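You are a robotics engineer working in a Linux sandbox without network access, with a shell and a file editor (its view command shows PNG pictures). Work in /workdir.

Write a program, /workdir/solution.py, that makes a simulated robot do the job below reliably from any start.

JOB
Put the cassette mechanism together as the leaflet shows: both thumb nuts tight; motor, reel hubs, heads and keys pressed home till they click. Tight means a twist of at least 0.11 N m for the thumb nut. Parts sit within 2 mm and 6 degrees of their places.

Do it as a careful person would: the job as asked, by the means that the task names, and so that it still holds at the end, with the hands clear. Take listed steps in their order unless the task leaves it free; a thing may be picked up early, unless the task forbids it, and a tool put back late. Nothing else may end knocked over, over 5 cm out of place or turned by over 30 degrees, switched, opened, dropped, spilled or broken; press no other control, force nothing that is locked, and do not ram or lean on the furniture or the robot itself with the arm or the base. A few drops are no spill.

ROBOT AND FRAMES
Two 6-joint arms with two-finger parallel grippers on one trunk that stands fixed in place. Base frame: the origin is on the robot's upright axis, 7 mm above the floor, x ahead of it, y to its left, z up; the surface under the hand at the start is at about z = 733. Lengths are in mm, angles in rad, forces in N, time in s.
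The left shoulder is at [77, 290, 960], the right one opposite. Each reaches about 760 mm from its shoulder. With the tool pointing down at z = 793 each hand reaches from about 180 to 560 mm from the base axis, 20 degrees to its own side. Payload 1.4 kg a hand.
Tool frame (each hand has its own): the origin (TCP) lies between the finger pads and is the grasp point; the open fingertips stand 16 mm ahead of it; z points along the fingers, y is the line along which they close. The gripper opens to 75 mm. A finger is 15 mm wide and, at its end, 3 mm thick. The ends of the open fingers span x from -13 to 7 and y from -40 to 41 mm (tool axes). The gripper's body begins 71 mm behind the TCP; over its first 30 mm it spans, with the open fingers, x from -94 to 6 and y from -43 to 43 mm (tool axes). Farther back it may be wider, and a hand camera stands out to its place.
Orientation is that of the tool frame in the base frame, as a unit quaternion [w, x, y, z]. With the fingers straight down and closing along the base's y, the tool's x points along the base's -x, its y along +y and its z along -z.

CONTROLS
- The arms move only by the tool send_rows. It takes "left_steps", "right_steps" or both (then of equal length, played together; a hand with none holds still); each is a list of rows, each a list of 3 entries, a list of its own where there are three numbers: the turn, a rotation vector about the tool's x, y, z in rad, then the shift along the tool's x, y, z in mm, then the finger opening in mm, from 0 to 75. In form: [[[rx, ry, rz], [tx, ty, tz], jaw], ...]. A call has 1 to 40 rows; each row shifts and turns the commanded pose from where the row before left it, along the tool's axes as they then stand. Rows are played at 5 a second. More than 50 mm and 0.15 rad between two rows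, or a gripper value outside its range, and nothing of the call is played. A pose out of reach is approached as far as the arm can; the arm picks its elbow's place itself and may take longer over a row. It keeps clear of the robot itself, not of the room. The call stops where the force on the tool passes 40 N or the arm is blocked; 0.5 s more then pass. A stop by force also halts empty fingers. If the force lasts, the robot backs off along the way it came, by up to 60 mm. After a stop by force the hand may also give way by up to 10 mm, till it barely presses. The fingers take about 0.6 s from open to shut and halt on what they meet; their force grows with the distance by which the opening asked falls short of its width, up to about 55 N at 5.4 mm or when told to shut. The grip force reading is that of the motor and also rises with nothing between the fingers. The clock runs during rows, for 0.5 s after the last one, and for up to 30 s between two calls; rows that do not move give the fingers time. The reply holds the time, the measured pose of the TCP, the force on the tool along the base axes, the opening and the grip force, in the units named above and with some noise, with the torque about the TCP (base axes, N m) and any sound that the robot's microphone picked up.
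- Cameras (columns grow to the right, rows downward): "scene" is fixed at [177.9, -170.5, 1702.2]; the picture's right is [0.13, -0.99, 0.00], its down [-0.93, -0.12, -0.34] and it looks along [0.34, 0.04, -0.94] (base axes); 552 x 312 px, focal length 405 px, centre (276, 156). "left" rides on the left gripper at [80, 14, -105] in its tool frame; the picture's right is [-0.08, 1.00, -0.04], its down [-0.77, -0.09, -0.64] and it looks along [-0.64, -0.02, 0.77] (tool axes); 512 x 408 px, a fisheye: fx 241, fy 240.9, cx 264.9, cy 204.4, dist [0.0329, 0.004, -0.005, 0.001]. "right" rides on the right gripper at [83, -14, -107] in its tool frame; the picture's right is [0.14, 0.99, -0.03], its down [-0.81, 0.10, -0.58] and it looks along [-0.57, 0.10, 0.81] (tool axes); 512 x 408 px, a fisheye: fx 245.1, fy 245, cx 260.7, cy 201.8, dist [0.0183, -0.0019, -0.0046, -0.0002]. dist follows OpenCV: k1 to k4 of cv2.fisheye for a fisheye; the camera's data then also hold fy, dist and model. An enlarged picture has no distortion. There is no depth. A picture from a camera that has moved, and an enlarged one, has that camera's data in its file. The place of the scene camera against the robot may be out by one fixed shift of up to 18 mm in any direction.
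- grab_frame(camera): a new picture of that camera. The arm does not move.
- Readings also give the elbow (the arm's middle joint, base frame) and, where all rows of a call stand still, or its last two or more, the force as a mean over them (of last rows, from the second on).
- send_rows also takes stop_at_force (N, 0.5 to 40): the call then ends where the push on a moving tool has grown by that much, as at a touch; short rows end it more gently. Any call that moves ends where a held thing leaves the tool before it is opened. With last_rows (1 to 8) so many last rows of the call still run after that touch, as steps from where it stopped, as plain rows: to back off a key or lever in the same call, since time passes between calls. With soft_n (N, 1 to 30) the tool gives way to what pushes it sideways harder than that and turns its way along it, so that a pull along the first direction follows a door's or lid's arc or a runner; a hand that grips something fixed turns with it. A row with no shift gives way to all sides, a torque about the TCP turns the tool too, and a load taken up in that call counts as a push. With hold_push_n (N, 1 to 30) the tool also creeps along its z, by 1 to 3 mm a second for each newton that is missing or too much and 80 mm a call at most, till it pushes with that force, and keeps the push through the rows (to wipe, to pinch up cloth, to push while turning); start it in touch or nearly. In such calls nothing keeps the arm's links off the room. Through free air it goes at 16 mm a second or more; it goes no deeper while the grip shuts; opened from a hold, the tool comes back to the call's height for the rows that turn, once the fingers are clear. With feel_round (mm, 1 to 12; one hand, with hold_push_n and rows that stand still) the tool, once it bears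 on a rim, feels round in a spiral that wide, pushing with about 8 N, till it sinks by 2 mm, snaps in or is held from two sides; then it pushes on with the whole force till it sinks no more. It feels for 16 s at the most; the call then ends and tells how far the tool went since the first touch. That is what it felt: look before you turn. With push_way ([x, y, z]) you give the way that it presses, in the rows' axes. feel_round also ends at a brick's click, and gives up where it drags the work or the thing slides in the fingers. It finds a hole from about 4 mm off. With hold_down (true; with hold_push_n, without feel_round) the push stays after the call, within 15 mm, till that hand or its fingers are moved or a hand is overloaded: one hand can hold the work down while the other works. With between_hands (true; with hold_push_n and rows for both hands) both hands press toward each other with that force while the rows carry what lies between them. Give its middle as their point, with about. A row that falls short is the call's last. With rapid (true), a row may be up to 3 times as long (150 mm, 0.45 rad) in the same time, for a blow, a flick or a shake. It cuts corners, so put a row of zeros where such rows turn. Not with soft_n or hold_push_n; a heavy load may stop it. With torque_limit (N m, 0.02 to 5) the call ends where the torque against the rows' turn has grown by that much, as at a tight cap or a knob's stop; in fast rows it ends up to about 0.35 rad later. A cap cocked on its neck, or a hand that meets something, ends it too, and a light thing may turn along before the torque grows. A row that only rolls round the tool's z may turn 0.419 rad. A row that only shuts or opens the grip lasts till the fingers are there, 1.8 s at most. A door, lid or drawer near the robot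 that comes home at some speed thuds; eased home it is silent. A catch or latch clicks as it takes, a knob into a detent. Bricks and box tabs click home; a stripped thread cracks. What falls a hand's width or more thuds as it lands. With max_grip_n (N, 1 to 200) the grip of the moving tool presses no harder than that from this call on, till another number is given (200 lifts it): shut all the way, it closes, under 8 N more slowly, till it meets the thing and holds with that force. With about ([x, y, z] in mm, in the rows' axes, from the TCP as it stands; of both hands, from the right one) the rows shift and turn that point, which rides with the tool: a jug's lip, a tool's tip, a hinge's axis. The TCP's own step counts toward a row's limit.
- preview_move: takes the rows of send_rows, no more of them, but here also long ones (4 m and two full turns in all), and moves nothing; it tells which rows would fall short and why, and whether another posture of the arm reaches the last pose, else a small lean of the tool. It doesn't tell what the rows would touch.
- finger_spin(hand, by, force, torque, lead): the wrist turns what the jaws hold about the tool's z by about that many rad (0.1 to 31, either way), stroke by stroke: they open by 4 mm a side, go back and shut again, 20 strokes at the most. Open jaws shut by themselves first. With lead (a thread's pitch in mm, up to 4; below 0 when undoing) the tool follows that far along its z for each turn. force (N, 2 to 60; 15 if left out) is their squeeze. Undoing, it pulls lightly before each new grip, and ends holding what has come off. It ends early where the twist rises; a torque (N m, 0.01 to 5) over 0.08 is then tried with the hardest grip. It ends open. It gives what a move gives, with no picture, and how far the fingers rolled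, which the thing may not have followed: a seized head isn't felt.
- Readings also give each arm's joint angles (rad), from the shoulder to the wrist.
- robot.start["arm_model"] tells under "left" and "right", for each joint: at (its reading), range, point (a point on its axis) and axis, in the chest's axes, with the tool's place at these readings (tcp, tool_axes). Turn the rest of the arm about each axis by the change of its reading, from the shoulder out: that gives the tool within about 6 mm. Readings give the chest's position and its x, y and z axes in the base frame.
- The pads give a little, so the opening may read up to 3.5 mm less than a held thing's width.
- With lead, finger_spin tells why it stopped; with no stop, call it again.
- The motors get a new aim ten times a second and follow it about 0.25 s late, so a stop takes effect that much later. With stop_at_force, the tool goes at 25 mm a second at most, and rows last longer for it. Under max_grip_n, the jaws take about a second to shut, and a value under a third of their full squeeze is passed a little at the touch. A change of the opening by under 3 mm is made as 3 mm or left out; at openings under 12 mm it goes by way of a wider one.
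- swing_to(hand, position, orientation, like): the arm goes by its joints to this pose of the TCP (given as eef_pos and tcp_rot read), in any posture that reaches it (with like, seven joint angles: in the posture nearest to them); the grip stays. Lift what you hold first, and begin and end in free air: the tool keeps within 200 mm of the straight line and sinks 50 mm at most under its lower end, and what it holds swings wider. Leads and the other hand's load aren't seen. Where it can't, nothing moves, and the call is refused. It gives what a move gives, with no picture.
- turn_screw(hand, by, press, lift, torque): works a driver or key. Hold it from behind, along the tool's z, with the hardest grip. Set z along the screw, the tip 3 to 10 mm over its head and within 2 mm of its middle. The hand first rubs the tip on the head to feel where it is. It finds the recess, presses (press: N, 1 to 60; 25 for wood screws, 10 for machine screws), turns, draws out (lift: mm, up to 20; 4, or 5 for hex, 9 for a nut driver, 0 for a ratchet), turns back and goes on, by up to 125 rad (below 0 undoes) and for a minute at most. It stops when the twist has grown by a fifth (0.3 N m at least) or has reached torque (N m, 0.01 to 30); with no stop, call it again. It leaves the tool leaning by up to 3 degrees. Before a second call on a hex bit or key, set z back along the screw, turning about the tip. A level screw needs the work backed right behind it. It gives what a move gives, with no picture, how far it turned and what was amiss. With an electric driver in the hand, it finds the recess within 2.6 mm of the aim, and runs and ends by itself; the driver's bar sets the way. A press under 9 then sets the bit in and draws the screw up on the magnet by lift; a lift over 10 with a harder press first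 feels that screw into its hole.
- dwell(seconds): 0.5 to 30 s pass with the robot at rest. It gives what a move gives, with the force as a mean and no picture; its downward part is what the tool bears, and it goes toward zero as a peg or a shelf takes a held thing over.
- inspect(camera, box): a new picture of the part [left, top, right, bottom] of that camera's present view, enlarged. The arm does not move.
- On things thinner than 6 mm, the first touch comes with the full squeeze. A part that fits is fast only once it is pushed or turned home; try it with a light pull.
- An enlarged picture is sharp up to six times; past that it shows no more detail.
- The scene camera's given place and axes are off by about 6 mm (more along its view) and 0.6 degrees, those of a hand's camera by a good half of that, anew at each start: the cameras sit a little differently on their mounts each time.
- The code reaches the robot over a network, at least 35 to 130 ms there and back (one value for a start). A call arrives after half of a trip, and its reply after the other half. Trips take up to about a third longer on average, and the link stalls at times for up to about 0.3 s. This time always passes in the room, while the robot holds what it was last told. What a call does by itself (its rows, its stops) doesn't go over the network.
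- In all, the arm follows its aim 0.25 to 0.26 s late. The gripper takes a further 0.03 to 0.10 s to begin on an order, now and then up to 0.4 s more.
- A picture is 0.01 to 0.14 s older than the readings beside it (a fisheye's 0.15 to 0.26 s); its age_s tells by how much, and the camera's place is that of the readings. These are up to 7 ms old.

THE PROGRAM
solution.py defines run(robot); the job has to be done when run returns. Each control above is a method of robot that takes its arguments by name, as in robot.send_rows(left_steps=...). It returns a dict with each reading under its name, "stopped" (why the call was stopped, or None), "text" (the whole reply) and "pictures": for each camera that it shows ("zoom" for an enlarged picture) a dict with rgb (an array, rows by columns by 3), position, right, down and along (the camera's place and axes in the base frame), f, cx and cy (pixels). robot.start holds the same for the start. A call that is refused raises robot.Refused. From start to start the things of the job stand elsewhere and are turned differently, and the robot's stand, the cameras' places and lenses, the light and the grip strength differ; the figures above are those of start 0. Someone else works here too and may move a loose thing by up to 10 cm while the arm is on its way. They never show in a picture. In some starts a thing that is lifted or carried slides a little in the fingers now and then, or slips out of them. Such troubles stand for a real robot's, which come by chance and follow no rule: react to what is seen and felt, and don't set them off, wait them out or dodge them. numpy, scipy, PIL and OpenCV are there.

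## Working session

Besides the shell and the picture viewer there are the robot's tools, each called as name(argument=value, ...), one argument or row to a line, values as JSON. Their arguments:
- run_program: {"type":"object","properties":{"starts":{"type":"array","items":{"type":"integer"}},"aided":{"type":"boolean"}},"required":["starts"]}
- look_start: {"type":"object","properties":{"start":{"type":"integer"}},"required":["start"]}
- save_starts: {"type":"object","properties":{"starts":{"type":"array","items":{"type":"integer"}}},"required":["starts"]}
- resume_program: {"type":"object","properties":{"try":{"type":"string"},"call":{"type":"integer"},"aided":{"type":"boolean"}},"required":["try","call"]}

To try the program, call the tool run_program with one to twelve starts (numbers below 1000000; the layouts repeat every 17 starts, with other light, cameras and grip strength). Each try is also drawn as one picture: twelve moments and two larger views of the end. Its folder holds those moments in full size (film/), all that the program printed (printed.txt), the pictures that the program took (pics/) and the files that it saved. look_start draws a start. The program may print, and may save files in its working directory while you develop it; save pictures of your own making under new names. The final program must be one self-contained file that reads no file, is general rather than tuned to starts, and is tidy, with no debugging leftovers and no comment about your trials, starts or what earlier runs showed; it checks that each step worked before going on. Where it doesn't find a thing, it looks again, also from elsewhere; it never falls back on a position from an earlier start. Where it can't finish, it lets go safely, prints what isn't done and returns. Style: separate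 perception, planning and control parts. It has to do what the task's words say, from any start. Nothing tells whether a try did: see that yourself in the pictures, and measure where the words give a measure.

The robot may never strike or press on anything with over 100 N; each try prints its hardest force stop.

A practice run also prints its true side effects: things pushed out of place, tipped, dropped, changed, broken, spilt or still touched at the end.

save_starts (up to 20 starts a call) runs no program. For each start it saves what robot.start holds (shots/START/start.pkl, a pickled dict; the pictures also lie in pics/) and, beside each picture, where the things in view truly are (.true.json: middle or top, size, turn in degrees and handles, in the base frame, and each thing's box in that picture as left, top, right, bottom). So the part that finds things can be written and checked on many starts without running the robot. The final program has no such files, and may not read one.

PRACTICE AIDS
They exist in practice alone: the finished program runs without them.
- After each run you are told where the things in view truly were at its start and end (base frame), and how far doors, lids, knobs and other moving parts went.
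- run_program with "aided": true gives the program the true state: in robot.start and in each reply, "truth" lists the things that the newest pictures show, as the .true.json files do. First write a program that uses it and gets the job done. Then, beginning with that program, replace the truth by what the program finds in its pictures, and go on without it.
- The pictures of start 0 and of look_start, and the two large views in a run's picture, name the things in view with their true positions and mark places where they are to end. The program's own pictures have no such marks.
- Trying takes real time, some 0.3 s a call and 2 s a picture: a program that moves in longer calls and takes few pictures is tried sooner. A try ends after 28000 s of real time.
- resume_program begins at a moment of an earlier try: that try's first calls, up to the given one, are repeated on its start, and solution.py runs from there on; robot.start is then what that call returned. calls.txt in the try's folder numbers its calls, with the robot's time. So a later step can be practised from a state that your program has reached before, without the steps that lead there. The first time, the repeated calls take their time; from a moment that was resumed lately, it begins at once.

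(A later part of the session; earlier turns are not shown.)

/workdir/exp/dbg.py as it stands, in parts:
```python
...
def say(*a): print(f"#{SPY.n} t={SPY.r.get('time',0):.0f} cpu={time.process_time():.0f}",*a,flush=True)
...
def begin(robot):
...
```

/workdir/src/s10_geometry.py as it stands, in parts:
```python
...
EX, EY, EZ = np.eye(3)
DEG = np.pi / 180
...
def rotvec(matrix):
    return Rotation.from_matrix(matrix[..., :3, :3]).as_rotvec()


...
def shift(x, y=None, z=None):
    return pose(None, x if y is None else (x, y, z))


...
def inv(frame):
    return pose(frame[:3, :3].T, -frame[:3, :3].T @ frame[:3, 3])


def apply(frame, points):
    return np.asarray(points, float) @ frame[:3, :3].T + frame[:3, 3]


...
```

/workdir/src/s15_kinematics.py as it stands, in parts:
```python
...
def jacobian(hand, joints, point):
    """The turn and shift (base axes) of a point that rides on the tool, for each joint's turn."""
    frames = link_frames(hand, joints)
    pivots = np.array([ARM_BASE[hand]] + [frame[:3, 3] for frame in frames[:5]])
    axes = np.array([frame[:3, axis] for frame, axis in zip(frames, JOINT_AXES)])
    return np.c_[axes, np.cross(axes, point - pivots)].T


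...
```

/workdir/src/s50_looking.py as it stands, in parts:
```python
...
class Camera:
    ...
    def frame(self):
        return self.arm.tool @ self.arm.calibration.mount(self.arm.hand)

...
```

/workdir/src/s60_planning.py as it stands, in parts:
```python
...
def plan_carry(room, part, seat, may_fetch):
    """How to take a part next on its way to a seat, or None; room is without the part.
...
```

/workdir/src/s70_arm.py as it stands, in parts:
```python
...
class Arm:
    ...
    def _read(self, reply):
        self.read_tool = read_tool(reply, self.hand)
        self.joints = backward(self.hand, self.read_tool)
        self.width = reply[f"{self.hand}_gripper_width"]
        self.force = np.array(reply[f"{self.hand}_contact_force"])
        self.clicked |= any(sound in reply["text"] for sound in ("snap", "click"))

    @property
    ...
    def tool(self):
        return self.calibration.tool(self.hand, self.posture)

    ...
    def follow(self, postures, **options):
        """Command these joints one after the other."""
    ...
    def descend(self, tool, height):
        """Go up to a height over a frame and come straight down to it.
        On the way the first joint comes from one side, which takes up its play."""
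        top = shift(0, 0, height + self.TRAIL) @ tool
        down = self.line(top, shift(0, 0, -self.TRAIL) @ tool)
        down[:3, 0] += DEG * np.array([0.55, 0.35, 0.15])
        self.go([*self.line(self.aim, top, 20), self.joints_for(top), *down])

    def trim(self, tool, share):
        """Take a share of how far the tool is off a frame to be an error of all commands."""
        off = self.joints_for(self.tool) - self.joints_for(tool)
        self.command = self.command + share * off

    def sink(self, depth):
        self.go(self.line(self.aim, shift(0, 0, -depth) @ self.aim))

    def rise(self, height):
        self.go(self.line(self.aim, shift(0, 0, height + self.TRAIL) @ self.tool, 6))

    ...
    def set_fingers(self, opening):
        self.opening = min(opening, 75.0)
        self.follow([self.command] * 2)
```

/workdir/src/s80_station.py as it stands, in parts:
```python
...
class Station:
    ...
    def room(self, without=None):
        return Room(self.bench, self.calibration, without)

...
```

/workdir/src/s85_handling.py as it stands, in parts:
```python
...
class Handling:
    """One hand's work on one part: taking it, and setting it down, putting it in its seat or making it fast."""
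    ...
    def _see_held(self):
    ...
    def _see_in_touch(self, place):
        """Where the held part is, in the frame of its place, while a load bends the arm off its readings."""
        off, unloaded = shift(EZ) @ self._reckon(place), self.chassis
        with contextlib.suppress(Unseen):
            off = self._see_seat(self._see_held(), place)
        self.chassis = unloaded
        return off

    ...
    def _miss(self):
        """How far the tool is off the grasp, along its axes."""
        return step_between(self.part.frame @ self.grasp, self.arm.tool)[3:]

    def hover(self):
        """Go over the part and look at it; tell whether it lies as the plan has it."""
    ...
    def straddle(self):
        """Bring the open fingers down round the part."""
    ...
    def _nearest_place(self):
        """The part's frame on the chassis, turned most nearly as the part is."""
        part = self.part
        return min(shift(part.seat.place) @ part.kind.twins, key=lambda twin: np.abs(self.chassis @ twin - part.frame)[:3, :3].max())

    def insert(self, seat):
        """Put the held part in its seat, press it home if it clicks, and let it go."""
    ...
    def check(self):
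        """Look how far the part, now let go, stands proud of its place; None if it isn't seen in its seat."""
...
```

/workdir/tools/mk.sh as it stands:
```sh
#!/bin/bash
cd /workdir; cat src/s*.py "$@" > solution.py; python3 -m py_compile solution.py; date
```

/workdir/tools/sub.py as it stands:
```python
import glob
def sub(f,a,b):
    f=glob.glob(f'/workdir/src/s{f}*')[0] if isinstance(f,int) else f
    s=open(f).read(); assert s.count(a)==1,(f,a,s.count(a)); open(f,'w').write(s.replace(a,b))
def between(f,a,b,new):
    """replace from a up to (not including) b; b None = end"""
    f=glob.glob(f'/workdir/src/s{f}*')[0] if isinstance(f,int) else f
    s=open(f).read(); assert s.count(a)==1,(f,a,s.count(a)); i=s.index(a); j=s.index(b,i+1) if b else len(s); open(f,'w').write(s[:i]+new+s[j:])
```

```bash
cd /workdir && ls runs/029_start45/st runs/030_start42/st runs/033_start53/st | tr '\n' ' '; echo; sed -n 218,222p runs/029_start45/calls.txt | cut -c1-200; cat src/s15*.py; cat src/s45*.py
```

```text
runs/029_start45/st: 0089_plan.pkl 0089_survey.pkl 0113_seat0.pkl 0115_plan.pkl 0140_plan.pkl 0140_seat1.pkl 0164_plan.pkl 0164_seat2.pkl 0188_plan.pkl 0188_seat3.pkl 0220_plan.pkl 0244_plan.pkl 0263_plan.pkl 0263_seat4.pkl 0287_plan.pkl 0300_plan.pkl 0312_plan.pkl 0312_seat5.pkl 0338_plan.pkl 0338_seat6.pkl 0486_seat7.pkl 0488_plan.pkl 0639_plan.pkl 0639_seat8.pkl 0661_plan.pkl 0661_seat9.pkl 0684_seat10.pkl 0686_plan.pkl 0702_plan.pkl 0734_plan.pkl 0734_seat11.pkl 0752_plan.pkl 0787_plan.pkl 0787_seat12.pkl 0821_plan.pkl 0821_seat13.pkl 0848_plan.pkl 0848_seat14.pkl 0877_plan.pkl 0891_seat15.pkl 0894_plan.pkl 0921_plan.pkl 0921_seat16.pkl 0950_seat17.pkl  runs/030_start42/st: 0107_plan.pkl 0107_survey.pkl 0129_plan.pkl 0129_seat0.pkl 0156_plan.pkl 0156_seat1.pkl 0181_plan.pkl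 0181_seat2.pkl 0205_plan.pkl 0205_seat3.pkl 0251_plan.pkl 0273_plan.pkl 0296_plan.pkl 0319_plan.pkl 0336_plan.pkl 0336_seat4.pkl 0352_plan.pkl 0376_plan.pkl 0388_plan.pkl 0388_seat5.pkl 0413_plan.pkl 0413_seat6.pkl 0534_plan.pkl 0534_seat7.pkl  runs/033_start53/st: 0108_plan.pkl 0108_survey.pkl 0131_plan.pkl 0131_seat0.pkl 0154_plan.pkl 0166_plan.pkl 0166_seat1.pkl 0188_plan.pkl 0201_plan.pkl 0201_seat2.pkl 0224_plan.pkl 0224_seat3.pkl 0259_plan.pkl 0259_seat4.pkl 0262_plan.pkl 0285_plan.pkl 0297_plan.pkl 0297_seat5.pkl 0338_plan.pkl 0338_seat6.pkl 0482_plan.pkl 0482_seat7.pkl 0486_plan.pkl 0615_plan.pkl 0615_seat8.pkl 0619_plan.pkl 0644_plan.pkl 0644_seat9.pkl 0669_plan.pkl 0669_seat10.pkl 0687_plan.pkl 0716_plan.pkl 0716_seat11.pkl 0719_plan.pkl 0733_plan.pkl 0736_plan.pkl 0754_plan.pkl 0785_plan.pkl 0785_seat12.pkl 0795_plan.pkl 0817_plan.pkl 0829_plan.pkl 0829_seat13.pkl 0861_plan.pkl 0861_seat14.pkl 0891_seat15.pkl 0894_plan.pkl 0910_plan.pkl 0938_plan.pkl 0938_seat16.pkl 0942_plan.pkl 0945_plan.pkl 0974_plan.pkl 1001_seat17.pkl 
218 376.9 s send_rows
219 376.9 s inspect
220 377.1 s inspect
221 382.9 s send_rows
222 387.2 s send_rows
# =====================================================================================
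# KINEMATICS. Joints: azimuth, three pitches, wrist swing, roll; the same for both arms.
# =====================================================================================

SIDES = {"left": 1, "right": -1}
ARM_BASE = {hand: np.array([60.0, 300.0 * side, 960.0]) for hand, side in SIDES.items()}
JOINT_AXES = (2, 1, 1, 1, 0, 2)
LINKS = np.array([[20, 0, 0], [0, 0, 264], [-60, 0, 245], [0, 0, 73.8], [0, 0, 0], [44, 0, 166.5]])
JOINT_LOW = np.array([-1.9, -1.2, 0.42, -1.5, -1.45, -2.02])
JOINT_HIGH = np.array([1.9, 2.0, 2.95, 1.5, 1.45, 2.02])
TOOL_DOWN = np.diag([-1.0, 1.0, -1.0])


def link_frames(hand, joints):
    """The frames at the far ends of the six links (the last is the tool's), for any array of postures."""
    joints = np.asarray(joints, float)
    frame, frames = shift(ARM_BASE[hand]), []
    for k, axis in enumerate(JOINT_AXES):
        a, b = (axis + 1) % 3, (axis + 2) % 3
        step = np.tile(np.eye(4), joints.shape[:-1] + (1, 1))
        step[..., a, a] = step[..., b, b] = np.cos(joints[..., k])
        step[..., b, a] = np.sin(joints[..., k])
        step[..., a, b] = -step[..., b, a]
        step[..., :3, 3] = step[..., :3, :3] @ LINKS[k]
        frame = frame @ step
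        frames.append(frame)
    return frames


def forward(hand, joints):
    return link_frames(hand, joints)[-1]


def backward(hand, tools):
    """Joints for any array of tool frames; out of reach, the elbow comes out below its range."""
    rotation = tools[..., :3, :3]
    wrist = tools[..., :3, 3] - rotation @ LINKS[5] - ARM_BASE[hand]
    azimuth = np.arctan2(wrist[..., 1], wrist[..., 0])
    cos, sin = np.cos(azimuth)[..., None], np.sin(azimuth)[..., None]
    outward = cos * rotation[..., 0, :] + sin * rotation[..., 1, :]
    sideways = cos * rotation[..., 1, :] - sin * rotation[..., 0, :]
    pitch = np.arctan2(outward[..., 2], rotation[..., 2, 2]) % (2 * np.pi)
    out = np.hypot(wrist[..., 0], wrist[..., 1]) - LINKS[0, 0] - LINKS[3, 2] * np.sin(pitch)
    up = wrist[..., 2] - LINKS[3, 2] * np.cos(pitch)
    upper, lower = np.linalg.norm(LINKS[1:3], axis=1)
    stretch = (out ** 2 + up ** 2 - upper ** 2 - lower ** 2) / (2 * upper * lower)
    bend = np.arccos(np.clip(stretch, -1, 1))
    shoulder = np.arctan2(out, up) - np.arctan2(lower * np.sin(bend), upper + lower * np.cos(bend))
    elbow = bend - np.arctan2(LINKS[2, 0], LINKS[2, 2]) - np.maximum(stretch - 1, 0)
    return np.stack([azimuth, shoulder, elbow, pitch - shoulder - elbow,
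                     -np.arcsin(np.clip(sideways[..., 2], -1, 1)),
                     np.arctan2(sideways[..., 0], sideways[..., 1])], -1)


def jacobian(hand, joints, point):
    """The turn and shift (base axes) of a point that rides on the tool, for each joint's turn."""
    frames = link_frames(hand, joints)
    pivots = np.array([ARM_BASE[hand]] + [frame[:3, 3] for frame in frames[:5]])
    axes = np.array([frame[:3, axis] for frame, axis in zip(frames, JOINT_AXES)])
    return np.c_[axes, np.cross(axes, point - pivots)].T


def joint_room(joints):
    """How far (rad) the tightest joint is from the end of its range; below 0 beyond it."""
    return np.minimum(joints - JOINT_LOW, JOINT_HIGH - joints).min(-1)


# =====================================================================================
# PERCEPTION: where the hands truly are
# =====================================================================================

# What the motors tell of an arm: its joints, and the side (-1..1) of its play that each lies on.
Posture = namedtuple("Posture", "joints play")
Sighting = namedtuple("Sighting", "hand posture seen")  # seen: the chassis, at unit scale, from the camera


def gravity_torques(hand, joints):
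    """Rough torques (N m) of the arm's own weight on its joints."""
    frames = link_frames(hand, joints)
    pivots = [ARM_BASE[hand]] + [frame[..., :3, 3] for frame in frames[:5]]
    middles = [(a + b) / 2 for a, b in zip(pivots, pivots[1:])] + [(frames[5] @ (-40, 0, -105, 1))[..., :3]]
    weights = 0.00981 * np.array([0, 1.5, 1.0, 0.45, 0.4, 0.7])
    torques = []
    for k, axis in enumerate(JOINT_AXES):
        lever = sum(w * (middle - pivots[k]) for w, middle in zip(weights[k:], middles[k:]))
        torques.append(lever[..., 0] * frames[k][..., 1, axis] - lever[..., 1] * frames[k][..., 0, axis])
    return np.stack(torques, -1)


def base_alignment():
    """The step of an arm's base that best makes up for joint offsets and sag over the workspace."""
    by_base, by_joints = [], []
    for place in itertools.product((210, 370), (-130, 130), (-160, -40)):
        tool = pose(TOOL_DOWN, ARM_BASE["left"] + place)
        joints = backward("left", tool)
        moves = jacobian("left", joints, tool[:3, 3])[3:]
        by_base.append(np.c_[np.cross(np.eye(3), place).T, np.eye(3)])
        by_joints.append(np.c_[moves, moves * gravity_torques("left", joints)])
    return -np.linalg.pinv(np.vstack(by_base)) @ np.vstack(by_joints)


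class Calibration:
    """The arms' errors, the cameras' seats, and the chassis' place and scale, from sightings of it."""

    # Rows: joint offsets, sag for each N m, play (degrees); steps of the camera and the base (degrees, mm).
    UNITS = np.array([[DEG] * 6] * 3 + [[DEG] * 3 + [1] * 3] * 2)
    USUAL = UNITS * [[0] * 6, [0, 0.06, 0.04, 0.5, 1.1, 0], [-0.12, -0.03, 0, -0.01, -0.03, -0.05], [0] * 6, [0] * 6]
    SPREAD = UNITS * [[1, 0.7, 0.7, 2.5, 2.5, 3.5], [1e-3, 0.05, 0.08, 0.4, 0.4, 0.1],
                      [0.04, 0.02, 0.02, 0.02, 0.02, 0.02], [0.25] * 3 + [4] * 3, [0.4] * 3 + [2.5] * 3]

    def __init__(self, mounts):
        self.given_mounts = mounts
        self.errors = {hand: self.USUAL.copy() for hand in SIDES}
        self.alignment = base_alignment()
        self.chassis, self.scale = np.eye(4), 0.96
        self.sightings = []
        self.finger_fits = []  # (hand, the tool from the camera, root of the information)

    def mount(self, hand):
        """The camera's frame in the tool's."""
        return nudge(self.given_mounts[hand], self.errors[hand][3])

    def _base(self, hand):
        step = self.alignment @ self.errors[hand][:2].ravel() + self.errors[hand][4]
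        return shift(step[3:]) @ turn(step[:3], ARM_BASE[hand])

    def _true_joints(self, hand, posture):
        offsets, sag, play = self.errors[hand][:3]
        return posture.joints + offsets + sag * gravity_torques(hand, posture.joints) + play * posture.play

    def tool(self, hand, posture):
        return self._base(hand) @ forward(hand, self._true_joints(hand, posture))

    def motor_joints(self, hand, tools, play=0.0):
        """What the motors read when the tool truly is at these frames."""
        wanted = joints = backward(hand, inv(self._base(hand)) @ tools)
        for _ in range(2):
            joints = joints + wanted - self._true_joints(hand, Posture(joints, play))
        return joints

    def add(self, hand, posture, seen):
        self.sightings.append(Sighting(hand, posture, pose(seen[:3, :3], seen[:3, 3] / self.scale)))

    def solve(self):
        stacks = {}
        for hand in SIDES:
            own = [s for s in self.sightings if s.hand == hand]
            if own:
                stacks[hand] = (Posture(*np.swapaxes([s.posture for s in own], 0, 1)), np.array([s.seen for s in own]))

        def misfit(x):
            self.chassis, self.scale = pose(rot(x[3] * DEG * EZ), x[:3]), x[4] / 100
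            self.errors = dict(zip(SIDES, self.USUAL + self.SPREAD * x[5:].reshape(2, 5, 6)))
            terms = [x[5:], [(self.scale - 0.96) / 0.05], 1e-3 * (x - start)[:4]]
            for hand, (postures, seen) in stacks.items():
                seen = seen.copy()
                seen[:, :3, 3] *= self.scale
                off = shift(-CHASSIS_MIDDLE) @ inv(self.chassis) @ self.tool(hand, postures) @ self.mount(hand)
                off = off @ seen @ shift(CHASSIS_MIDDLE)
                doubt = 0.3 + np.linalg.norm(seen[:, :3, 3], axis=1, keepdims=True) / 1000
                scaled = np.c_[rotvec(off) / 0.007 / doubt, off[:, :3, 3] / doubt].ravel()
                terms.append(scaled / (1 + (scaled / 3) ** 2) ** 0.3)
            for hand, seen, root in self.finger_fits:
                terms.append(root @ step_between(seen, inv(self.mount(hand))))
            return np.concatenate(terms)

        start = np.r_[self.chassis[:3, 3], heading(self.chassis[:3, 0]) / DEG, self.scale * 100,
                      np.ravel([(self.errors[hand] - self.USUAL) / self.SPREAD for hand in SIDES])]
        misfit(least_squares(misfit, start, method="lm", ftol=1e-4, x_scale=1.0).x)
```

```bash
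cd /workdir && cat src/s60*.py
```

```text
# =====================================================================================
# PLANNING: free room, routes and places to look from
# =====================================================================================

# The robot's own plate, and the arms' pedestals on it.
TRUNK = [loft(oblong(240, 860, (50, 0)), 790, 870, "black")] + [
    loft(oblong(120, 120, base[:2]), 870, 1010, "black") for base in ARM_BASE.values()]


def finger_points():
    """Points on the shut fingers in the tool's frame; the last column tells how each moves as they open."""
    points = []
    for z in np.r_[np.arange(16, -12, -3.5), np.arange(-12, -40, -4.5)]:
        back, inner, outer = (np.interp(-z, -FINGER[:, 0], FINGER[:, k]) for k in (1, 2, 3))
        across = np.linspace(back, FINGER_FRONT + 0.5, 5)
        section = [(x, outer) for x in across] + [(x, inner) for x in (across if z > 15 else across[::4])]
        points += [(x, y, z) for x, y in section]
    points += [(x, y, np.interp(x, (-95, -55), (-52, -38))) for x in np.linspace(-95, -62, 5) for y in (0, 12, 24)]  # their roots
    return np.array([(x, side * y, z, 1, side / 2) for x, y, z in points for side in (1, -1)], np.float32)


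def body_points(camera):
    """Points on the gripper's body, the wrist, and the camera with its rod, in the same form."""
    points = [(x, y, z) for x in np.linspace(-94, 6, 6) for y in np.linspace(-43, 43, 5) for z in (-71, -101)
              if x in (-94, 6) or abs(y) == 43]
    points += [(x, y, z) for x, y in circle(38, 6, (-44, 0)) for z in (-135, -170, -205)]
    points += list(apply(camera, list(itertools.product((-12, 12), (-12, 12), (-27, -2)))))
    points += [apply(camera, (0, 0, -15)) + (x, 0, 5) for x in (-25, -45, -65)]
    return np.c_[points, np.ones(len(points)), np.zeros(len(points))].astype(np.float32)


def sight_points(camera):
    """Points on the line from the camera toward the fingertips, in the same form."""
    return np.linspace((0, 0, 12, 1, 0), np.r_[camera[:, 3], 0], 21, dtype=np.float32)[3:]


def placed(frames, points, openings=0.0):
    """Such points for an array of frames, as x, y and z arrays."""
    columns = np.concatenate([frames[:, :3], frames[:, :3, 1:2] * np.reshape(openings, (-1, 1, 1))], 2)
    return np.swapaxes(columns.astype(np.float32), 0, 1) @ points.T


def fingertip_height(tool, opening):
    return float(placed(tool[None], Room.FINGERS, opening)[2].min())


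class Room:
    """Maps of how high things stand, each thing widened by a tight, an easy or a wide margin."""

    CORNER, SIZE = np.array([40, -760]), (960, 1520)
    FINGERS = finger_points()

    def __init__(self, bench, calibration, without=None):
        self.bench, self.calibration = bench, calibration
        self.bodies = {hand: body_points(calibration.mount(hand)) for hand in SIDES}
        self.sights = {hand: sight_points(calibration.mount(hand)) for hand in SIDES}
        solids = [moved(solid, frame * (model.scale, model.scale, model.scale, 1))
                  for model, frame in bench.things(without) for solid in model.solids]
        self.heights = np.full(self.SIZE, bench.table_top, np.float32)
        self._paint(self.heights, solids + self._leaflet_steps())
        self.tight, self.easy = (cv2.dilate(self.heights, cv2.getStructuringElement(cv2.MORPH_ELLIPSE, (n, n)))
                                 for n in (3, 7))
        with_trunk = self.heights.copy()
        self._paint(with_trunk, TRUNK)
        self.bulk = cv2.morphologyEx(with_trunk, cv2.MORPH_OPEN, np.ones((7, 7), np.uint8))  # what one can't see past
        self.wide = cv2.dilate(with_trunk, np.ones((21, 21), np.uint8))
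        self.transit = np.maximum(self.wide, np.float32(bench.board_top + 24))

    def _leaflet_steps(self):
        """The leaning leaflet as a stair that stands a little before it, with its prop behind."""
        frame, (width, height) = self.bench.leaflet.frame, LEAFLET_SIZE * self.bench.leaflet.scale + 16
        strips = [moved(loft(oblong(width, 6, (0, y)), -4, 3, "white"), frame) for y in np.arange(3, height, 6)]
        return strips + [strips[-1]._replace(low=strips[-1].low + 80 * unit(frame[:3, 1] * (1, 1, 0)))]

    def _paint(self, heights, solids):
        for corners in sorted((np.vstack([s.low, s.high]) for s in solids), key=lambda c: c[:, 2].max()):
            hull = cv2.convexHull(np.round((corners[:, 1::-1] - self.CORNER[::-1]) * 16).astype(np.int32))
            cv2.fillConvexPoly(heights, hull, float(corners[:, 2].max()), shift=4)

    def level(self, heights, x, y):
        rows = np.clip(x - np.float32(self.CORNER[0] - 0.5), 0, self.SIZE[0] - 1).astype(np.int32)
        columns = np.clip(y - np.float32(self.CORNER[1] - 0.5), 0, self.SIZE[1] - 1).astype(np.int32)
        return heights.ravel()[rows * self.SIZE[1] + columns]

    def clearance(self, heights, tools, points, openings=0.0):
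        """For each tool frame, the least height of the points over a map."""
        openings, least = np.broadcast_to(openings, len(tools)), [np.zeros(0)]
        for k in range(0, len(tools), 1500):
            x, y, z = placed(tools[k:k + 1500], points, openings[k:k + 1500])
            least.append((z - self.level(heights, x, y)).min(1))
        return np.concatenate(least)

    def roomy(self, tools, openings):
        """Whether the fingers, so wide open, have room to spare there."""
        return self.clearance(self.easy, tools, self.FINGERS, openings) > TIP_CLEARANCE

    def misgivings(self, hand, tools):
        """A cost for tool frames where the camera's sight is blocked, or like those where something went wrong."""
        sight = self.clearance(self.bulk, tools, self.sights[hand])
        costs = 16.0 * (sight < 4) + 100 * (sight < -15)
        for other, tool, weight in self.bench.mishaps:
            costs += weight * (other == hand) * (np.abs((tools - tool) / (0.3, 0.3, 0.3, 40)).max((1, 2)) < 1)
        return costs

    def pose_costs(self, hand, tools, widths):
        """How awkward it is to come straight down to each tool frame; inf where it can't be done."""
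        shape = tools.shape[:-2]
        tools, widths = tools.reshape(-1, 4, 4), np.broadcast_to(widths, shape).ravel()
        costs = np.zeros(len(tools))
        left = np.flatnonzero((tools[:, 2, 2] < -0.5) & (tools[:, 1, 3] * SIDES[hand] > -230))
        left = left[self.clearance(self.tight, tools[left], self.FINGERS[:20], widths[left] + TIGHT_GAP) > TIP_CLEARANCE]
        for rise in (0, 35):
            room = joint_room(self.calibration.motor_joints(hand, shift(0, 0, rise) @ tools[left]))
            costs[left] += 0.06 / np.maximum(room, 0.02)
            left = left[room > 0.03]
        body = self.clearance(self.wide, tools[left], self.bodies[hand])
        costs[left] += 5 / np.maximum(body, 3)
        left = left[body > 4]
        left = left[self.clearance(self.tight, tools[left], self.FINGERS, widths[left] + TIGHT_GAP) > TIP_CLEARANCE]
        costs[left] += self.misgivings(hand, tools[left])
        result = np.full(len(tools), np.inf)
        result[left] = costs[left] + 3 * (1 + tools[left, 2, 2]) + 1.5 * ~self.roomy(tools[left], widths[left] + EASY_GAP)
        return result.reshape(shape)

    def passable(self, hand, corners, points, opening):
        """Whether the arm keeps clear on straight joint moves through these postures."""
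        joints = np.vstack([np.linspace(a, b, 2 + int(np.abs(b - a).max() / 0.02)) for a, b in zip(corners, corners[1:])])
        tools = self.calibration.tool(hand, Posture(joints, 0.0))
        clear = self.clearance(self.transit, tools, points, opening)
        gone = np.r_[0, np.cumsum(np.linalg.norm(np.diff(tools[:, :2, 3], axis=0), axis=1))]
        needed = np.minimum(np.minimum(clear[0] + 0.7 * gone, clear[-1] + 0.7 * (gone[-1] - gone)) - 3, 14)
        return (clear > needed).all()

    def route(self, hand, start, goal, opening, load=()):
        """Postures to go through from start to goal; load: the corners of what is held, in the tool's frame."""
        points = np.vstack([self.FINGERS[::3], self.bodies[hand]] + [np.r_[corner, 1, 0] for corner in load])
        ends = forward(hand, np.array([start, goal]))
        inward = unit((ARM_BASE[hand] - ends[:, :3, 3]) * (1, 1, 0))
        for rise, retreat in ((0, 0), (20, 0), (40, 0), (70, 0), (40, 50), (70, 90), (120, 0), (120, 90), (190, 0), (190, 130)):
            raised = ends.copy()
            raised[:, 2, 3] = np.maximum(ends[:, 2, 3], ends[:, 2, 3].min() + rise)
            raised[:, :3, 3] += inward * np.clip(ends[:, :1, 3] - 400, 0, retreat)
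            vias = list(np.clip(backward(hand, raised), JOINT_LOW + 0.02, JOINT_HIGH - 0.02))
            halfway = (vias[0] + vias[1]) / 2
            for middle in ([], [halfway + (0, -0.1, 0.08, 0, 0, 0)], [halfway + (0, -0.3, 0.3, 0, 0, 0)]):
                corners = [start, vias[0], *middle, vias[1], goal]
                if joint_room(np.array(corners[1:-1])).min() > 0 and self.passable(hand, corners, points, opening):
                    return corners[1:]
        return None

    def free_spots(self, count):
        """Points spread over the bare board, within easy reach of an arm."""
        bare = (np.abs(self.heights - self.bench.board_top) < 0.5).astype(np.uint8)
        space = cv2.distanceTransform(bare, cv2.DIST_L2, 3)[::8, ::8]
        spots = np.argwhere(space > 26) * 8 + self.CORNER
        reach = np.array([np.linalg.norm(spots - base[:2], axis=1) for base in ARM_BASE.values()])
        worth = np.minimum(space[space > 26], 80) - 0.1 * reach.max(0) - np.maximum(reach.min(0) - 480, 0)
        worth -= np.maximum(260 - spots[:, 0], 0)
        chosen, apart = [], np.full(len(spots), 90.0)
        for _ in range(min(count, len(spots))):
            chosen.append(spots[np.argmax(worth + 1.5 * apart)])
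            apart = np.minimum(apart, np.linalg.norm(spots - chosen[-1], axis=1))
        return [np.r_[spot, self.bench.board_top] for spot in chosen]

    def under(self, kind, frame):
        """The height of what lies under a part."""
        return float(self.level(self.heights, *apply(frame, kind.plain.corners).T[:2]).max())

    def lies_free(self, kind, frame):
        """Whether a part would touch nothing but the board there."""
        low, high = kind.plain.corners.min(0), kind.plain.corners.max(0)
        grid = np.stack(np.meshgrid(*[np.linspace(a, b, 2 + int((b - a) / 14)) for a, b in zip(low, high)]), -1)
        x, y, _ = apply(frame, grid.reshape(-1, 3)).T
        return np.abs(self.level(self.wide, x, y) - self.bench.board_top).max() < 0.5


class Lookouts:
    """A stock of safe postures above the bench, from which to choose where a hand's camera looks from."""

    BEST_SIGHT = unit([0, -0.35, 1])  # in the camera's frame, clear of the fingers

    def __init__(self, hand, room):
        draw = np.random.default_rng(1).uniform
        count = 12000
        joints = draw((-1.5, -0.6, 0.7, 0, -0.7, -1.7), (1.5, 1.3, 2.6, 0, 0.7, 1.7), (count, 6))
        joints[:, 3] = np.pi - draw(-0.3, 1.1, count) - joints[:, 1] - joints[:, 2]
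        tools = room.calibration.tool(hand, Posture(joints, 0.0))
        height, aside = tools[:, 2, 3] - room.bench.board_top, tools[:, 1, 3] * SIDES[hand]
        good = np.flatnonzero((joint_room(joints) > 0.1) & (height < 260) & (aside > -120) & (aside < 470)
                              & (tools[:, 0, 3] > 220))
        points = np.vstack([room.FINGERS[::3], room.bodies[hand]])
        good = good[room.clearance(cv2.dilate(room.transit, np.ones((51, 51), np.uint8)), tools[good], points, 75) > 45]
        self.joints, self.cameras = joints[good], tools[good] @ room.calibration.mount(hand)

    def sight(self, points, normal=EZ):
        """For each lookout and point of a surface: its distance, the sine of the view's slope, its angle off the best line."""
        rays = np.reshape(points, (1, -1, 3)) - self.cameras[:, None, :3, 3]
        distance = np.linalg.norm(rays, axis=2)
        along = (rays * (self.cameras[:, None, :3, :3] @ self.BEST_SIGHT)).sum(2) / distance
        return distance, -rays @ normal / distance, np.arccos(np.clip(along, -1, 1))

    def costs(self, point, distance, steepness, normal=EZ):
        """How poorly each lookout shows a point from about that far, and at least that steeply."""
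        away, slope, off = (column[:, 0] for column in self.sight(point, normal))
        return (np.log(away / distance) / 0.25) ** 2 + (off / 0.3) ** 4 + (np.maximum(steepness - slope, 0) / 0.12) ** 2


# =====================================================================================
# PLANNING: how to take a part, and where to
# =====================================================================================

EASY_GAP, TIGHT_GAP = 10.0, 4.5  # how much wider than a part the fingers open
TIP_CLEARANCE = 0.8
REGRASP_COST, AWKWARD = 6.0, 8.0

# grasp: the tool in the part's frame; release: the tool's frame where it lets go, or None for the seat;
# cost: how awkward the part is to take like this.
Carry = namedtuple("Carry", "hand grasp width opening release cost")


def finite(costs):
    """The flat indices and the values of the finite costs."""
    where = np.flatnonzero(np.isfinite(costs)).astype(np.int32)
    return where, costs.ravel()[where].astype(np.float32)


class Grasps:
    """The ways to hold a kind of part, by grip and side, by angle round the closing line, and by place on the pads."""

    STEP = 7.5 * DEG

    def __init__(self, kind):
        frames, costs, widths = [], [], []
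        fineness = 2 if kind.model.radius < 14 and not kind.round else 1
        on_pad = np.array([(x, 0, z) for x in np.linspace(-4.5, 3, 3 * fineness + 1) for z in np.linspace(11, 17, 4 * fineness + 1)])
        for grip, side in itertools.product(kind.grips, (1, -1)):
            if kind.round and grip.axis == 1 and side < 0:
                continue
            closing = side * np.eye(3)[grip.axis]
            along = np.array([rot(angle * closing) @ (EX if grip.axis == 2 else -EZ)
                              for angle in np.arange(0, 2 * np.pi - 1e-6, self.STEP)])
            rotations = np.stack([np.cross(closing, along), np.broadcast_to(closing, along.shape), along], -1)
            tools = np.array([[pose(r, grip.middle - r @ place) for place in on_pad] for r in rotations])
            frames.append(tools)
            costs.append(self._costs(grip, tools))
            widths.append(np.full(tools.shape[:2], grip.size[grip.axis]))
        self.frames, self.costs, self.widths = np.array(frames), np.array(costs), np.array(widths)

    @staticmethod
    def _costs(grip, tools):
        """Grasps cost the more, the less of the grip's faces the pads cover."""
        spread = np.array(list(itertools.product(np.linspace(-0.45, 0.45, 10), repeat=2)))
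        face = grip.middle + np.insert(spread, grip.axis, 0, 1) * grip.size
        x, _, z = np.moveaxis((face - tools[..., None, :3, 3]) @ tools[..., :3, :3], -1, 0)
        covered = np.clip(np.minimum(np.minimum(15.5 - z, FINGER_FRONT - x), x + 8.5) / 2, 0, 1).mean(-1)
        extent = np.linalg.norm(np.delete(grip.size, grip.axis)) * covered ** (0.7 if grip.size.min() > 2 else 1)
        costs = np.where(extent > 0.7, 10 / np.maximum(extent, 0.7), np.inf)
        if grip.flange:
            x, y, z = placed(tools.reshape(-1, 4, 4), Room.FINGERS)
            lowest = np.where(np.hypot(x, y) < grip.flange + 1, z, np.inf).min(1).reshape(costs.shape)
            costs[lowest < grip.middle[2] - grip.size[2] / 2 + TIP_CLEARANCE] = np.inf
        return costs


class CarryPlanner:
    """Finds the next carry on a part's cheapest way to its seat, by way of stops on the board where needed."""

    def __init__(self, room, kind, seat_frame):
        self.room, self.kind, self.grasps = room, kind, Grasps(kind)
        self.to_seat = self._holding(seat_frame)[0]

    def _holding(self, frame):
        """Cost, by hand and grasp, of holding the part there; and as which of its twins."""
        usable = np.isfinite(self.grasps.costs)
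        costs = np.full((len(SIDES),) + usable.shape, np.inf, np.float32)
        twins = np.zeros(costs.shape, np.uint8)
        tools = (frame @ self.kind.twins)[:, None] @ self.grasps.frames[usable]
        for h, hand in enumerate(SIDES):
            each = self.room.pose_costs(hand, tools, self.grasps.widths[usable])
            costs[h, usable], twins[h, usable] = each.min(0), each.argmin(0)
        return costs, twins

    def _setting(self, frame):
        """Cost, by hand and grasp, of letting the part go there, if need be askew and so a little higher; and the tool's frames."""
        frame, most = shift(0, 0, 8 * (self.kind.lean > 30)) @ frame, int(self.kind.lean * DEG / Grasps.STEP + 0.01)
        holding, twins = self._holding(frame)
        options = [np.roll(holding, -lean, 2) + np.float32(0.35 * abs(lean) ** 1.4) for lean in range(-most, most + 1)]

        def release(hand, grip, angle, place):
            angle = (angle + np.argmin(options, 0)[hand, grip, angle, place] - most) % holding.shape[2]
            return frame @ self.kind.twins[twins[hand, grip, angle, place]] @ self.grasps.frames[grip, angle, place]

        return np.min(options, 0), release

    def _by_stops(self):
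        """For each hand and grasp, the cost of getting to the seat by way of stops, and the first of these."""
        kind, stops = self.kind, []
        for spot, down in itertools.product(self.room.free_spots(9), kind.stands):
            for yaw in np.arange(0, 360, 360 if kind.round and abs(down[2]) == 1 else 45 if kind.round else 20):
                frame = kind.resting(down, yaw * DEG, spot)
                if self.room.lies_free(kind, frame):
                    stops.append((frame, finite(self._holding(frame)[0] + self.grasps.costs), finite(self._setting(frame)[0])))
        totals, firsts = np.full(self.to_seat.size, np.inf), np.zeros((self.to_seat.size, 4, 4))
        for _ in range(3):
            onward = np.minimum(self.to_seat.ravel(), totals)
            for frame, (taken, taking), (left, leaving) in stops:
                costs = leaving + REGRASP_COST + (taking + onward[taken]).min(initial=np.inf)
                better = costs < totals[left]
                totals[left[better]], firsts[left[better]] = costs[better], frame
        return totals.reshape(self.to_seat.shape), firsts.reshape(self.to_seat.shape + (4, 4))

    def plan(self, frame):
        """The best carry from where the part lies, or None."""
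        taking, twins = self._holding(frame)
        grasps = self.kind.twins[twins] @ self.grasps.frames
        taking = taking + self.grasps.costs
        totals = direct = taking + self.to_seat
        if direct.min() > taking.min() + 1.5 * REGRASP_COST:
            by_stops, stops = self._by_stops()
            totals = np.minimum(direct, taking + by_stops)
        best = np.unravel_index(totals.argmin(), totals.shape)
        if not np.isfinite(totals[best]):
            return None
        width = self.grasps.widths[best[1:]]
        gap = next((gap for gap in (EASY_GAP, 8, 6) if self.room.roomy((frame @ grasps[best])[None], width + gap)[0]), TIGHT_GAP)
        release = None if direct[best] <= totals[best] else self._setting(stops[best])[1](*best)
        return Carry(list(SIDES)[best[0]], grasps[best], width, width + gap, release, taking[best])


def plan_setting_aside(room, hand, kind, frame, grasp, width):
    """The tool's frame where it sets a held part down on the bare board, the same way up as in frame; or None."""
    middle = apply(frame, kind.model.middle)
    foot = np.r_[middle[:2], kind.foot(frame)]
    frames = [shift(spot - foot) @ turn(degrees * DEG * EZ, middle) @ frame
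              for spot in room.free_spots(9) for degrees in range(0, 360, 15)]
    tools = np.reshape([frame @ grasp for frame in frames if room.lies_free(kind, frame)], (-1, 4, 4))
    reach = np.linalg.norm(tools[:, :2, 3] - ARM_BASE[hand][:2], axis=1)
    costs = np.min([room.pose_costs(hand, shift(0, 0, rise) @ tools, width) + rise for rise in (0, 3, 6, 10)], 0)
    costs += 0.03 * np.maximum(reach - 400, 0)
    return tools[costs.argmin()] if np.isfinite(costs.min(initial=np.inf)) else None


class FetchPlanner:
    """Finds a grasp of any bearing that gets a part out of an awkward place, by improving on random ones."""

    # The tool's yaw, its leans sideways and forward; and the x and z in its frame of the part's middle.
    LOW, HIGH = np.array([[-np.pi, -0.6, -1.0, -14, 5], [np.pi, 0.6, 1.0, 12, 26]])

    def __init__(self, room, part):
        self.room, self.part = room, part  # the room has the part in it
        model = part.kind.plain
        low, high = model.corners.min(0), model.corners.max(0)
        inside = np.random.default_rng(1).uniform(low, high, (16000, 3))
        inside = inside[model.contains(inside)]
        buried = np.all([model.contains(inside + 0.3 * way) for way in (EX, EY, EZ, -EX, -EY, -EZ)], 0)
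        self.skin = np.vstack([inside[~buried][:700], model.points[::1 + len(model.points) // 300]])

    def _pinch(self, grasps):
        """For each grasp: how poorly the pads would hold, and the y at which each meets the part."""
        x, y, z = placed(np.linalg.inv(grasps), np.c_[self.skin, np.tile((1, 0), (len(self.skin), 1))].astype(np.float32))
        depth = np.minimum(np.minimum(FINGER[0, 0] - z, FINGER_FRONT - x), 0.77 * (x - FINGER[0, 1]) + 0.64 * (FINGER[0, 0] - z))
        costs, faces, contacts = 5 * np.maximum(2.5 - depth.max(1), 0), [], []
        for out in (y, -y):
            shrunk, face, widened = (np.where(depth > margin, out, -30).max(1) for margin in (1.3, 0, -1.3))
            weights = np.exp(np.clip(out - face[:, None], -10, 0) / 0.3) * (depth > 0) + 1e-12
            costs += 4 * np.minimum((widened - shrunk) / 2.6, 1)
            faces.append(face)
            contacts.append([(weights * each).sum(1) / weights.sum(1) for each in (x, z)])
        askew = np.linalg.norm(np.subtract(*contacts), axis=0) / np.maximum(faces[0] + faces[1], 1)
        return costs + 8 * np.minimum(askew, 1) + 4 / np.maximum(depth.max(1), 1), faces[0], -faces[1]

    def _rate(self, hand, choices):
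        """For each choice: the cost of its pinch, how far it lacks room, the tool's frame and the width held."""
        room, tools = self.room, np.tile(np.eye(4), (len(choices), 1, 1))
        tools[:, :3, :3] = Rotation.from_euler("ZXY", choices[:, :3]).as_matrix() @ TOOL_DOWN
        tools[:, :3, 3] = self.part.middle - tools[:, :3, 0] * choices[:, 3:4] - tools[:, :3, 2] * choices[:, 4:]
        pinch, one, other = self._pinch(inv(self.part.frame) @ tools)
        widths = np.maximum(one - other, 0)
        tools[:, :3, 3] += tools[:, :3, 1] * (one + other)[:, None] / 2
        joints = np.min([joint_room(room.calibration.motor_joints(hand, shift(0, 0, rise) @ tools)) for rise in (0, 35)], 0)
        lacks = [1.2 - room.clearance(room.tight, tools, room.FINGERS, widths + 8),
                 (4 - room.clearance(room.wide, tools, room.bodies[hand])) / 2, (0.06 - joints) * 20]
        pinch += np.abs(choices[:, 1]) + room.misgivings(hand, tools)
        return pinch, np.log1p(np.maximum(lacks, 0)).sum(0), tools, widths

    def plan(self, seed):
        """The best carry, with its release left open; or None."""
        draw, options = np.random.default_rng(seed), []
        for hand in SIDES:
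            choices = draw.uniform(self.LOW, self.HIGH, (12000, 5))
            for spread in np.geomspace(0.08, 0.004, 12):
                pinch, lack, tools, widths = (np.concatenate(column) for column in zip(
                    *[self._rate(hand, choices[k:k + 1000]) for k in range(0, len(choices), 1000)]))
                order = np.argsort(pinch + 6 * lack)[:80]
                choices = np.tile(choices[order], (20, 1))
                choices[80:] += spread * (self.HIGH - self.LOW) * draw.normal(size=choices[80:].shape)
            best = order[0]
            if pinch[best] < 9 and lack[best] < 0.7 and tools[best, 1, 3] * SIDES[hand] > -230:
                options.append(Carry(hand, inv(self.part.frame) @ tools[best], widths[best], widths[best] + 8, None,
                                     pinch[best] + 6 * lack[best]))
        return min(options, key=lambda carry: carry.cost, default=None)


def plan_carry(room, part, seat, may_fetch):
    """How to take a part next on its way to a seat, or None; room is without the part.
    One that lies awkwardly is first fetched to a better place."""
    bench, proud = room.bench, 2 * ("head" in seat.kind and not part.seat)
    carry = CarryPlanner(room, part.kind, bench.frame @ shift(seat.place + proud * EZ)).plan(part.frame)
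    if not part.seat and (carry is None or may_fetch and carry.cost > AWKWARD):
        fetch = FetchPlanner(Room(bench, room.calibration), part).plan(len(bench.mishaps))
        release = fetch and plan_setting_aside(room, fetch.hand, part.kind, part.frame, fetch.grasp, fetch.width)
        if release is not None:
            return fetch._replace(release=release)
    return carry


def plan_turning(room, kind, frame):
    """The hand and grasp that turn a nut on its post the farthest at a stroke: the carry that
    starts a stroke, and the stroke's angle; the carry is None if it can't be turned."""
    grasps, count, options = Grasps(kind), len(kind.twins), []
    usable = grasps.costs[0] < 3.5
    frames, width = grasps.frames[0][usable], grasps.widths[0, 0, 0]
    for hand in SIDES:
        costs = room.pose_costs(hand, (frame @ kind.twins)[:, None] @ frames, width + EASY_GAP - TIGHT_GAP)
        worst = costs
        for steps in range(1, count // 2):
            worst = np.maximum(worst, np.roll(costs, steps, 0))
            totals = worst + grasps.costs[0][usable] + 2 * count / steps
            twin, grasp = np.unravel_index(totals.argmin(), totals.shape)
            carry = Carry(hand, kind.twins[twin] @ frames[grasp], width, width + EASY_GAP, None, totals.min())
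            options.append((carry, 2 * np.pi * steps / count))
    best = min(options, key=lambda option: option[0].cost)
    return best if np.isfinite(best[0].cost) else (None, 0)
```

```bash
cd /workdir && cat src/s50*.py | sed -n 1,60p; python3 - <<'E'
import sys; sys.path.insert(0,'tools')
from sub import *
sub(70,'''        self.clicked |= any(sound in reply["text"] for sound in ("snap", "click"))
''','''        self.listen(reply)

    def listen(self, reply):
        """A part that goes home snaps, and one that comes loose again pops."""
        for sound in re.findall("snap|click|pop", reply["text"]):
            self.clicked = sound != "pop"
''')
E
head -20 src/s10*.py
```

```text
# =====================================================================================
# PERCEPTION: taking pictures; finding the fingers, the board and the chassis
# =====================================================================================


def camera_frame(picture):
    left, _, right = np.linalg.svd(np.c_[picture["right"], picture["down"], picture["along"]])
    return pose(left @ right, picture["position"])


def fisheye_pixels(lens, points):
    """Where points in the camera's frame lie in its plain picture."""
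    x, y, z = np.moveaxis(points, -1, 0)
    aside = np.hypot(x, y) + 1e-9
    angle = np.arctan2(aside, z)
    spread = angle * np.polyval(np.r_[lens["dist"][::-1], 1], np.minimum(angle, 1.5) ** 2) / aside
    return np.stack([lens["cx"] + lens["f"] * spread * x, lens["cy"] + lens["fy"] * spread * y], -1)


class Camera:
    """A hand's camera."""

    def __init__(self, robot, arm):
        self.robot, self.arm = robot, arm
        self.lens = robot.start["pictures"][arm.hand]

    @property
    def frame(self):
        return self.arm.tool @ self.arm.calibration.mount(self.arm.hand)

    def whole(self):
        return self.robot.grab_frame(camera=self.arm.hand)["pictures"][self.arm.hand]

    def view(self, point, radius):
        """An enlarged view of what lies within radius of a point."""
        frame = self.frame
        local = apply(inv(frame), point)
        size = np.array(self.lens["rgb"].shape[1::-1])
        half = np.clip(self.lens["f"] * np.arctan(radius / np.linalg.norm(local)), size[0] / 12, 150)
        middle = np.clip(fisheye_pixels(self.lens, local), half + (40, 0), size - half - (40, 0))
        box = [int(edge) for edge in np.r_[middle - half, middle + half]]
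        view = View(self.robot.inspect(camera=self.arm.hand, box=box)["pictures"]["zoom"], frame)
        view.screens = [(finger_model(self.arm.width), self.arm.tool, 0.8), (palm_model(self.arm.width), self.arm.tool, 0)]
        return view


def find_fingers(view, tool, opening):
    """Fit the fingers as their own camera sees them."""
    view.screens = []
    model = finger_model(opening)
    edges = EdgeMap(view, apply(tool, model.middle), 0.9, level=False)
    guesses = edges.best(model, [shift(view.frame[:3, 2] * depth) @ tool for depth in np.arange(-12, 13, 3)], 16, 3)
    return max((fit([view], model, guess, stiffness(0.006, 6), anchor=tool) for _, guess in guesses),
               key=lambda result: result.support)


def find_board(pictures):
    """The chassis' frame, roughly, from where the green board lies in fisheye pictures."""
    cell, level = 5.0, 745.0
    steps = np.arange(-750, 750, cell)
import contextlib
import copy
import itertools
from collections import Counter, namedtuple

import cv2
import numpy as np
from scipy.optimize import least_squares
from scipy.spatial import cKDTree
from scipy.spatial.transform import Rotation

# =====================================================================================
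# GEOMETRY
# =====================================================================================

EX, EY, EZ = np.eye(3)
DEG = np.pi / 180


def unit(v):
```

```bash
cd /workdir && python3 - <<'E'
import sys; sys.path.insert(0,'tools')
from sub import *
sub(10,'import itertools\n','import itertools\nimport re\n')
E
cat > exp/e17.py <<'E'
FROM='029'
def wrench(arm,point,force,torque):
    to_read = arm.read_tool @ inv(arm.tool); R=to_read[:3,:3]
    J=jacobian(arm.hand, arm.joints, apply(to_read, point))
    t=R@force/1000@J[3:]+R@torque@J[:3]
    return t*(1/arm.STIFFNESS+arm.calibration.errors[arm.hand][1])+arm.LAG*np.tanh(t/(arm.STIFFNESS*arm.LAG))
def tell(arm,point,T0,tag):
    M=np.array(SPY.r[arm.hand+'_wrist_torque'])+np.cross(arm.tool[:3,3]-point,arm.force)/1000
    say('    ',tag,'d',(arm.tool[:3,3]-T0[:3,3]).round(1),(rotvec(arm.tool@inv(T0))/DEG).round(1),'F',arm.force,'M',M.round(2))
VAR=['A']
def press(s,most):
    arm=s.arm; point,rest,T0=(arm.tool@inv(s.grasp))[:3,3],arm.joints,arm.tool
    if VAR[0]=='C' or most<20: return
    f=2
    while not arm.clicked and f<22:
        f+=4; arm.follow([rest+wrench(arm,point,sh*f*-EZ,0*EZ) for sh in (.9,1)]); tell(arm,point,T0,f'p{f}')
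    if not arm.clicked:
        s._see_in_touch(s._nearest_place())
        for amp in (.25,.5):
            for a in np.arange(4)*np.pi/2:
                if arm.clicked: break
                arm.follow([rest+wrench(arm,point,f*-EZ,sh*amp*np.array([np.cos(a),np.sin(a),0])) for sh in (.5,1)]); tell(arm,point,T0,f'rock{amp} {a/DEG:.0f}')
    if VAR[0]=='A':
        arm.follow([rest+wrench(arm,point,f/2*-EZ,0*EZ),arm.joints]); tell(arm,point,T0,'off')
    else:
        for g in (.7,.45,.25):
            arm.follow([arm.joints+wrench(arm,point,f*g*-EZ,0*EZ)]*2); tell(arm,point,T0,f'ease{g}')
Handling.press=press
def poke(h):
    arm,part=h.arm,h.part
    T=part.frame@h.grasp; top=apply(part.frame,(0,0,23.4*h.bench.scale))
    T=shift(top-apply(T,(0,0,16)))@T
    arm.set_fingers(14)
    for _ in range(2):
        arm.descend(shift(0,0,7)@T,8); arm.trim(shift(0,0,7)@T,.5)
    arm.sink(10); rest,T0,f=arm.joints,arm.tool,2
    while not arm.clicked and f<30:
        f+=4; arm.follow([rest+wrench(arm,top,sh*f*-EZ,0*EZ) for sh in (.9,1)]); tell(arm,top,T0,f'poke{f}')
    arm.follow([rest+wrench(arm,top,f/2*-EZ,0*EZ),arm.joints]); arm.rise(30)
def run(robot):
    try:
        S,order=begin(robot); seat=SEATS[4]; part=next(p for p in S.bench.parts if p.seat is seat)
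        r=SPY.inspect(camera='right',box=[100,100,300,300]); say({k:v for k,v in r.items() if k not in('pictures','truth')})
        for k,v in enumerate('ABCABCABCABCABC'):
            VAR[0]=v; say('=====',k,v)
            h=Handling(S,part,plan_carry(S.room(part),part,seat,False)); arm=h.arm
            was=arm.clicked; h.hover(); h.straddle(); h.taken_at=arm.tool; arm.set_fingers(0); h.grasp=inv(part.frame)@arm.tool@shift(-h._miss()*EY)
            point,rest,T0,f=part.frame[:3,3],arm.joints,arm.tool,0
            while arm.clicked and f<30:
                f+=3; arm.follow([rest+wrench(arm,point,f*EZ,0*EZ)]); tell(arm,point,T0,f'pull{f}')
            arm.rise(15); part.seat=None; part.fast=False; h._see_held()
            h.insert(seat)
            if v=='C' and not arm.clicked: poke(h)
            say('RESULT',v,arm.clicked); h.check()
    except Exception: say(traceback.format_exc())
    say('END')
E
tools/mk.sh exp/dbg.py exp/e17.py
```

```text
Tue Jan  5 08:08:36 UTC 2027
```

resume_program(
  try="029_start45",
  call=220,
  aided=true,
)

```text
start 45: the program ran to its end; ended at 554 s after 133 calls; force stops 0; side effects: cd motor is still touched; picture: runs/034_start45/film.png
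truly, at the start (base frame, mm): flywheel middle [471.0, 287.0, 747.0], turned 137.0 degrees; idler gear middle [504.0, 389.0, 739.0], turned -155.0 degrees; cam gear middle [205.0, 10.0, 739.0], turned 32.0 degrees; reel gear middle [463.0, 152.0, 747.0], turned -58.0 degrees; reel gear middle [323.0, 396.0, 739.0], turned -178.0 degrees; deck plate middle [282.0, 244.0, 755.0], turned 76.0 degrees; pinch roller middle [516.0, -308.0, 738.0], turned -68.0 degrees; drive motor middle [268.0, 337.0, 755.0], turned -2.0 degrees; thumb nut middle [351.0, -82.0, 747.0], turned -73.0 degrees; reel hub middle [265.0, -340.0, 740.0], turned 120.0 degrees; thumb nut middle [215.0, -174.0, 738.0], turned -105.0 degrees; reel hub middle [519.0, -77.0, 740.0], turned 107.0 degrees; play head middle [514.0, -264.0, 747.0], turned -75.0 degrees; erase head middle [240.0, -102.0, 746.0], turned -84.0 degrees; record key cap middle [487.0, 84.0, 748.0], turned 34.0 degrees; wind key cap middle [253.0, -260.0, 748.0], turned -143.0 degrees
truly, at the end (base frame, mm): flywheel middle [471.0, 287.0, 747.0], turned 137.0 degrees; idler gear middle [399.0, -7.0, 762.0], turned 0.0 degrees; cam gear middle [373.0, 75.0, 758.0], turned -116.0 degrees; reel gear middle [400.0, 59.0, 758.0], turned -57.0 degrees; reel gear middle [405.0, 19.0, 760.0], turned 46.0 degrees; deck plate middle [282.0, 244.0, 755.0], turned 76.0 degrees; drive motor middle [432.0, -44.0, 771.0], turned 169.0 degrees; thumb nut middle [351.0, -82.0, 747.0], turned -73.0 degrees; reel hub middle [265.0, -340.0, 740.0], turned 120.0 degrees; thumb nut middle [215.0, -174.0, 738.0], turned -105.0 degrees; reel hub middle [519.0, -77.0, 740.0], turned 107.0 degrees; play head middle [514.0, -264.0, 747.0], turned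 -75.0 degrees; erase head middle [240.0, -102.0, 746.0], turned -104.0 degrees; record key cap middle [486.0, 84.0, 748.0], turned 34.0 degrees; wind key cap middle [253.0, -260.0, 748.0], turned -143.0 degrees; play key cap middle [273.0, 105.0, 748.0], turned 3.0 degrees
```

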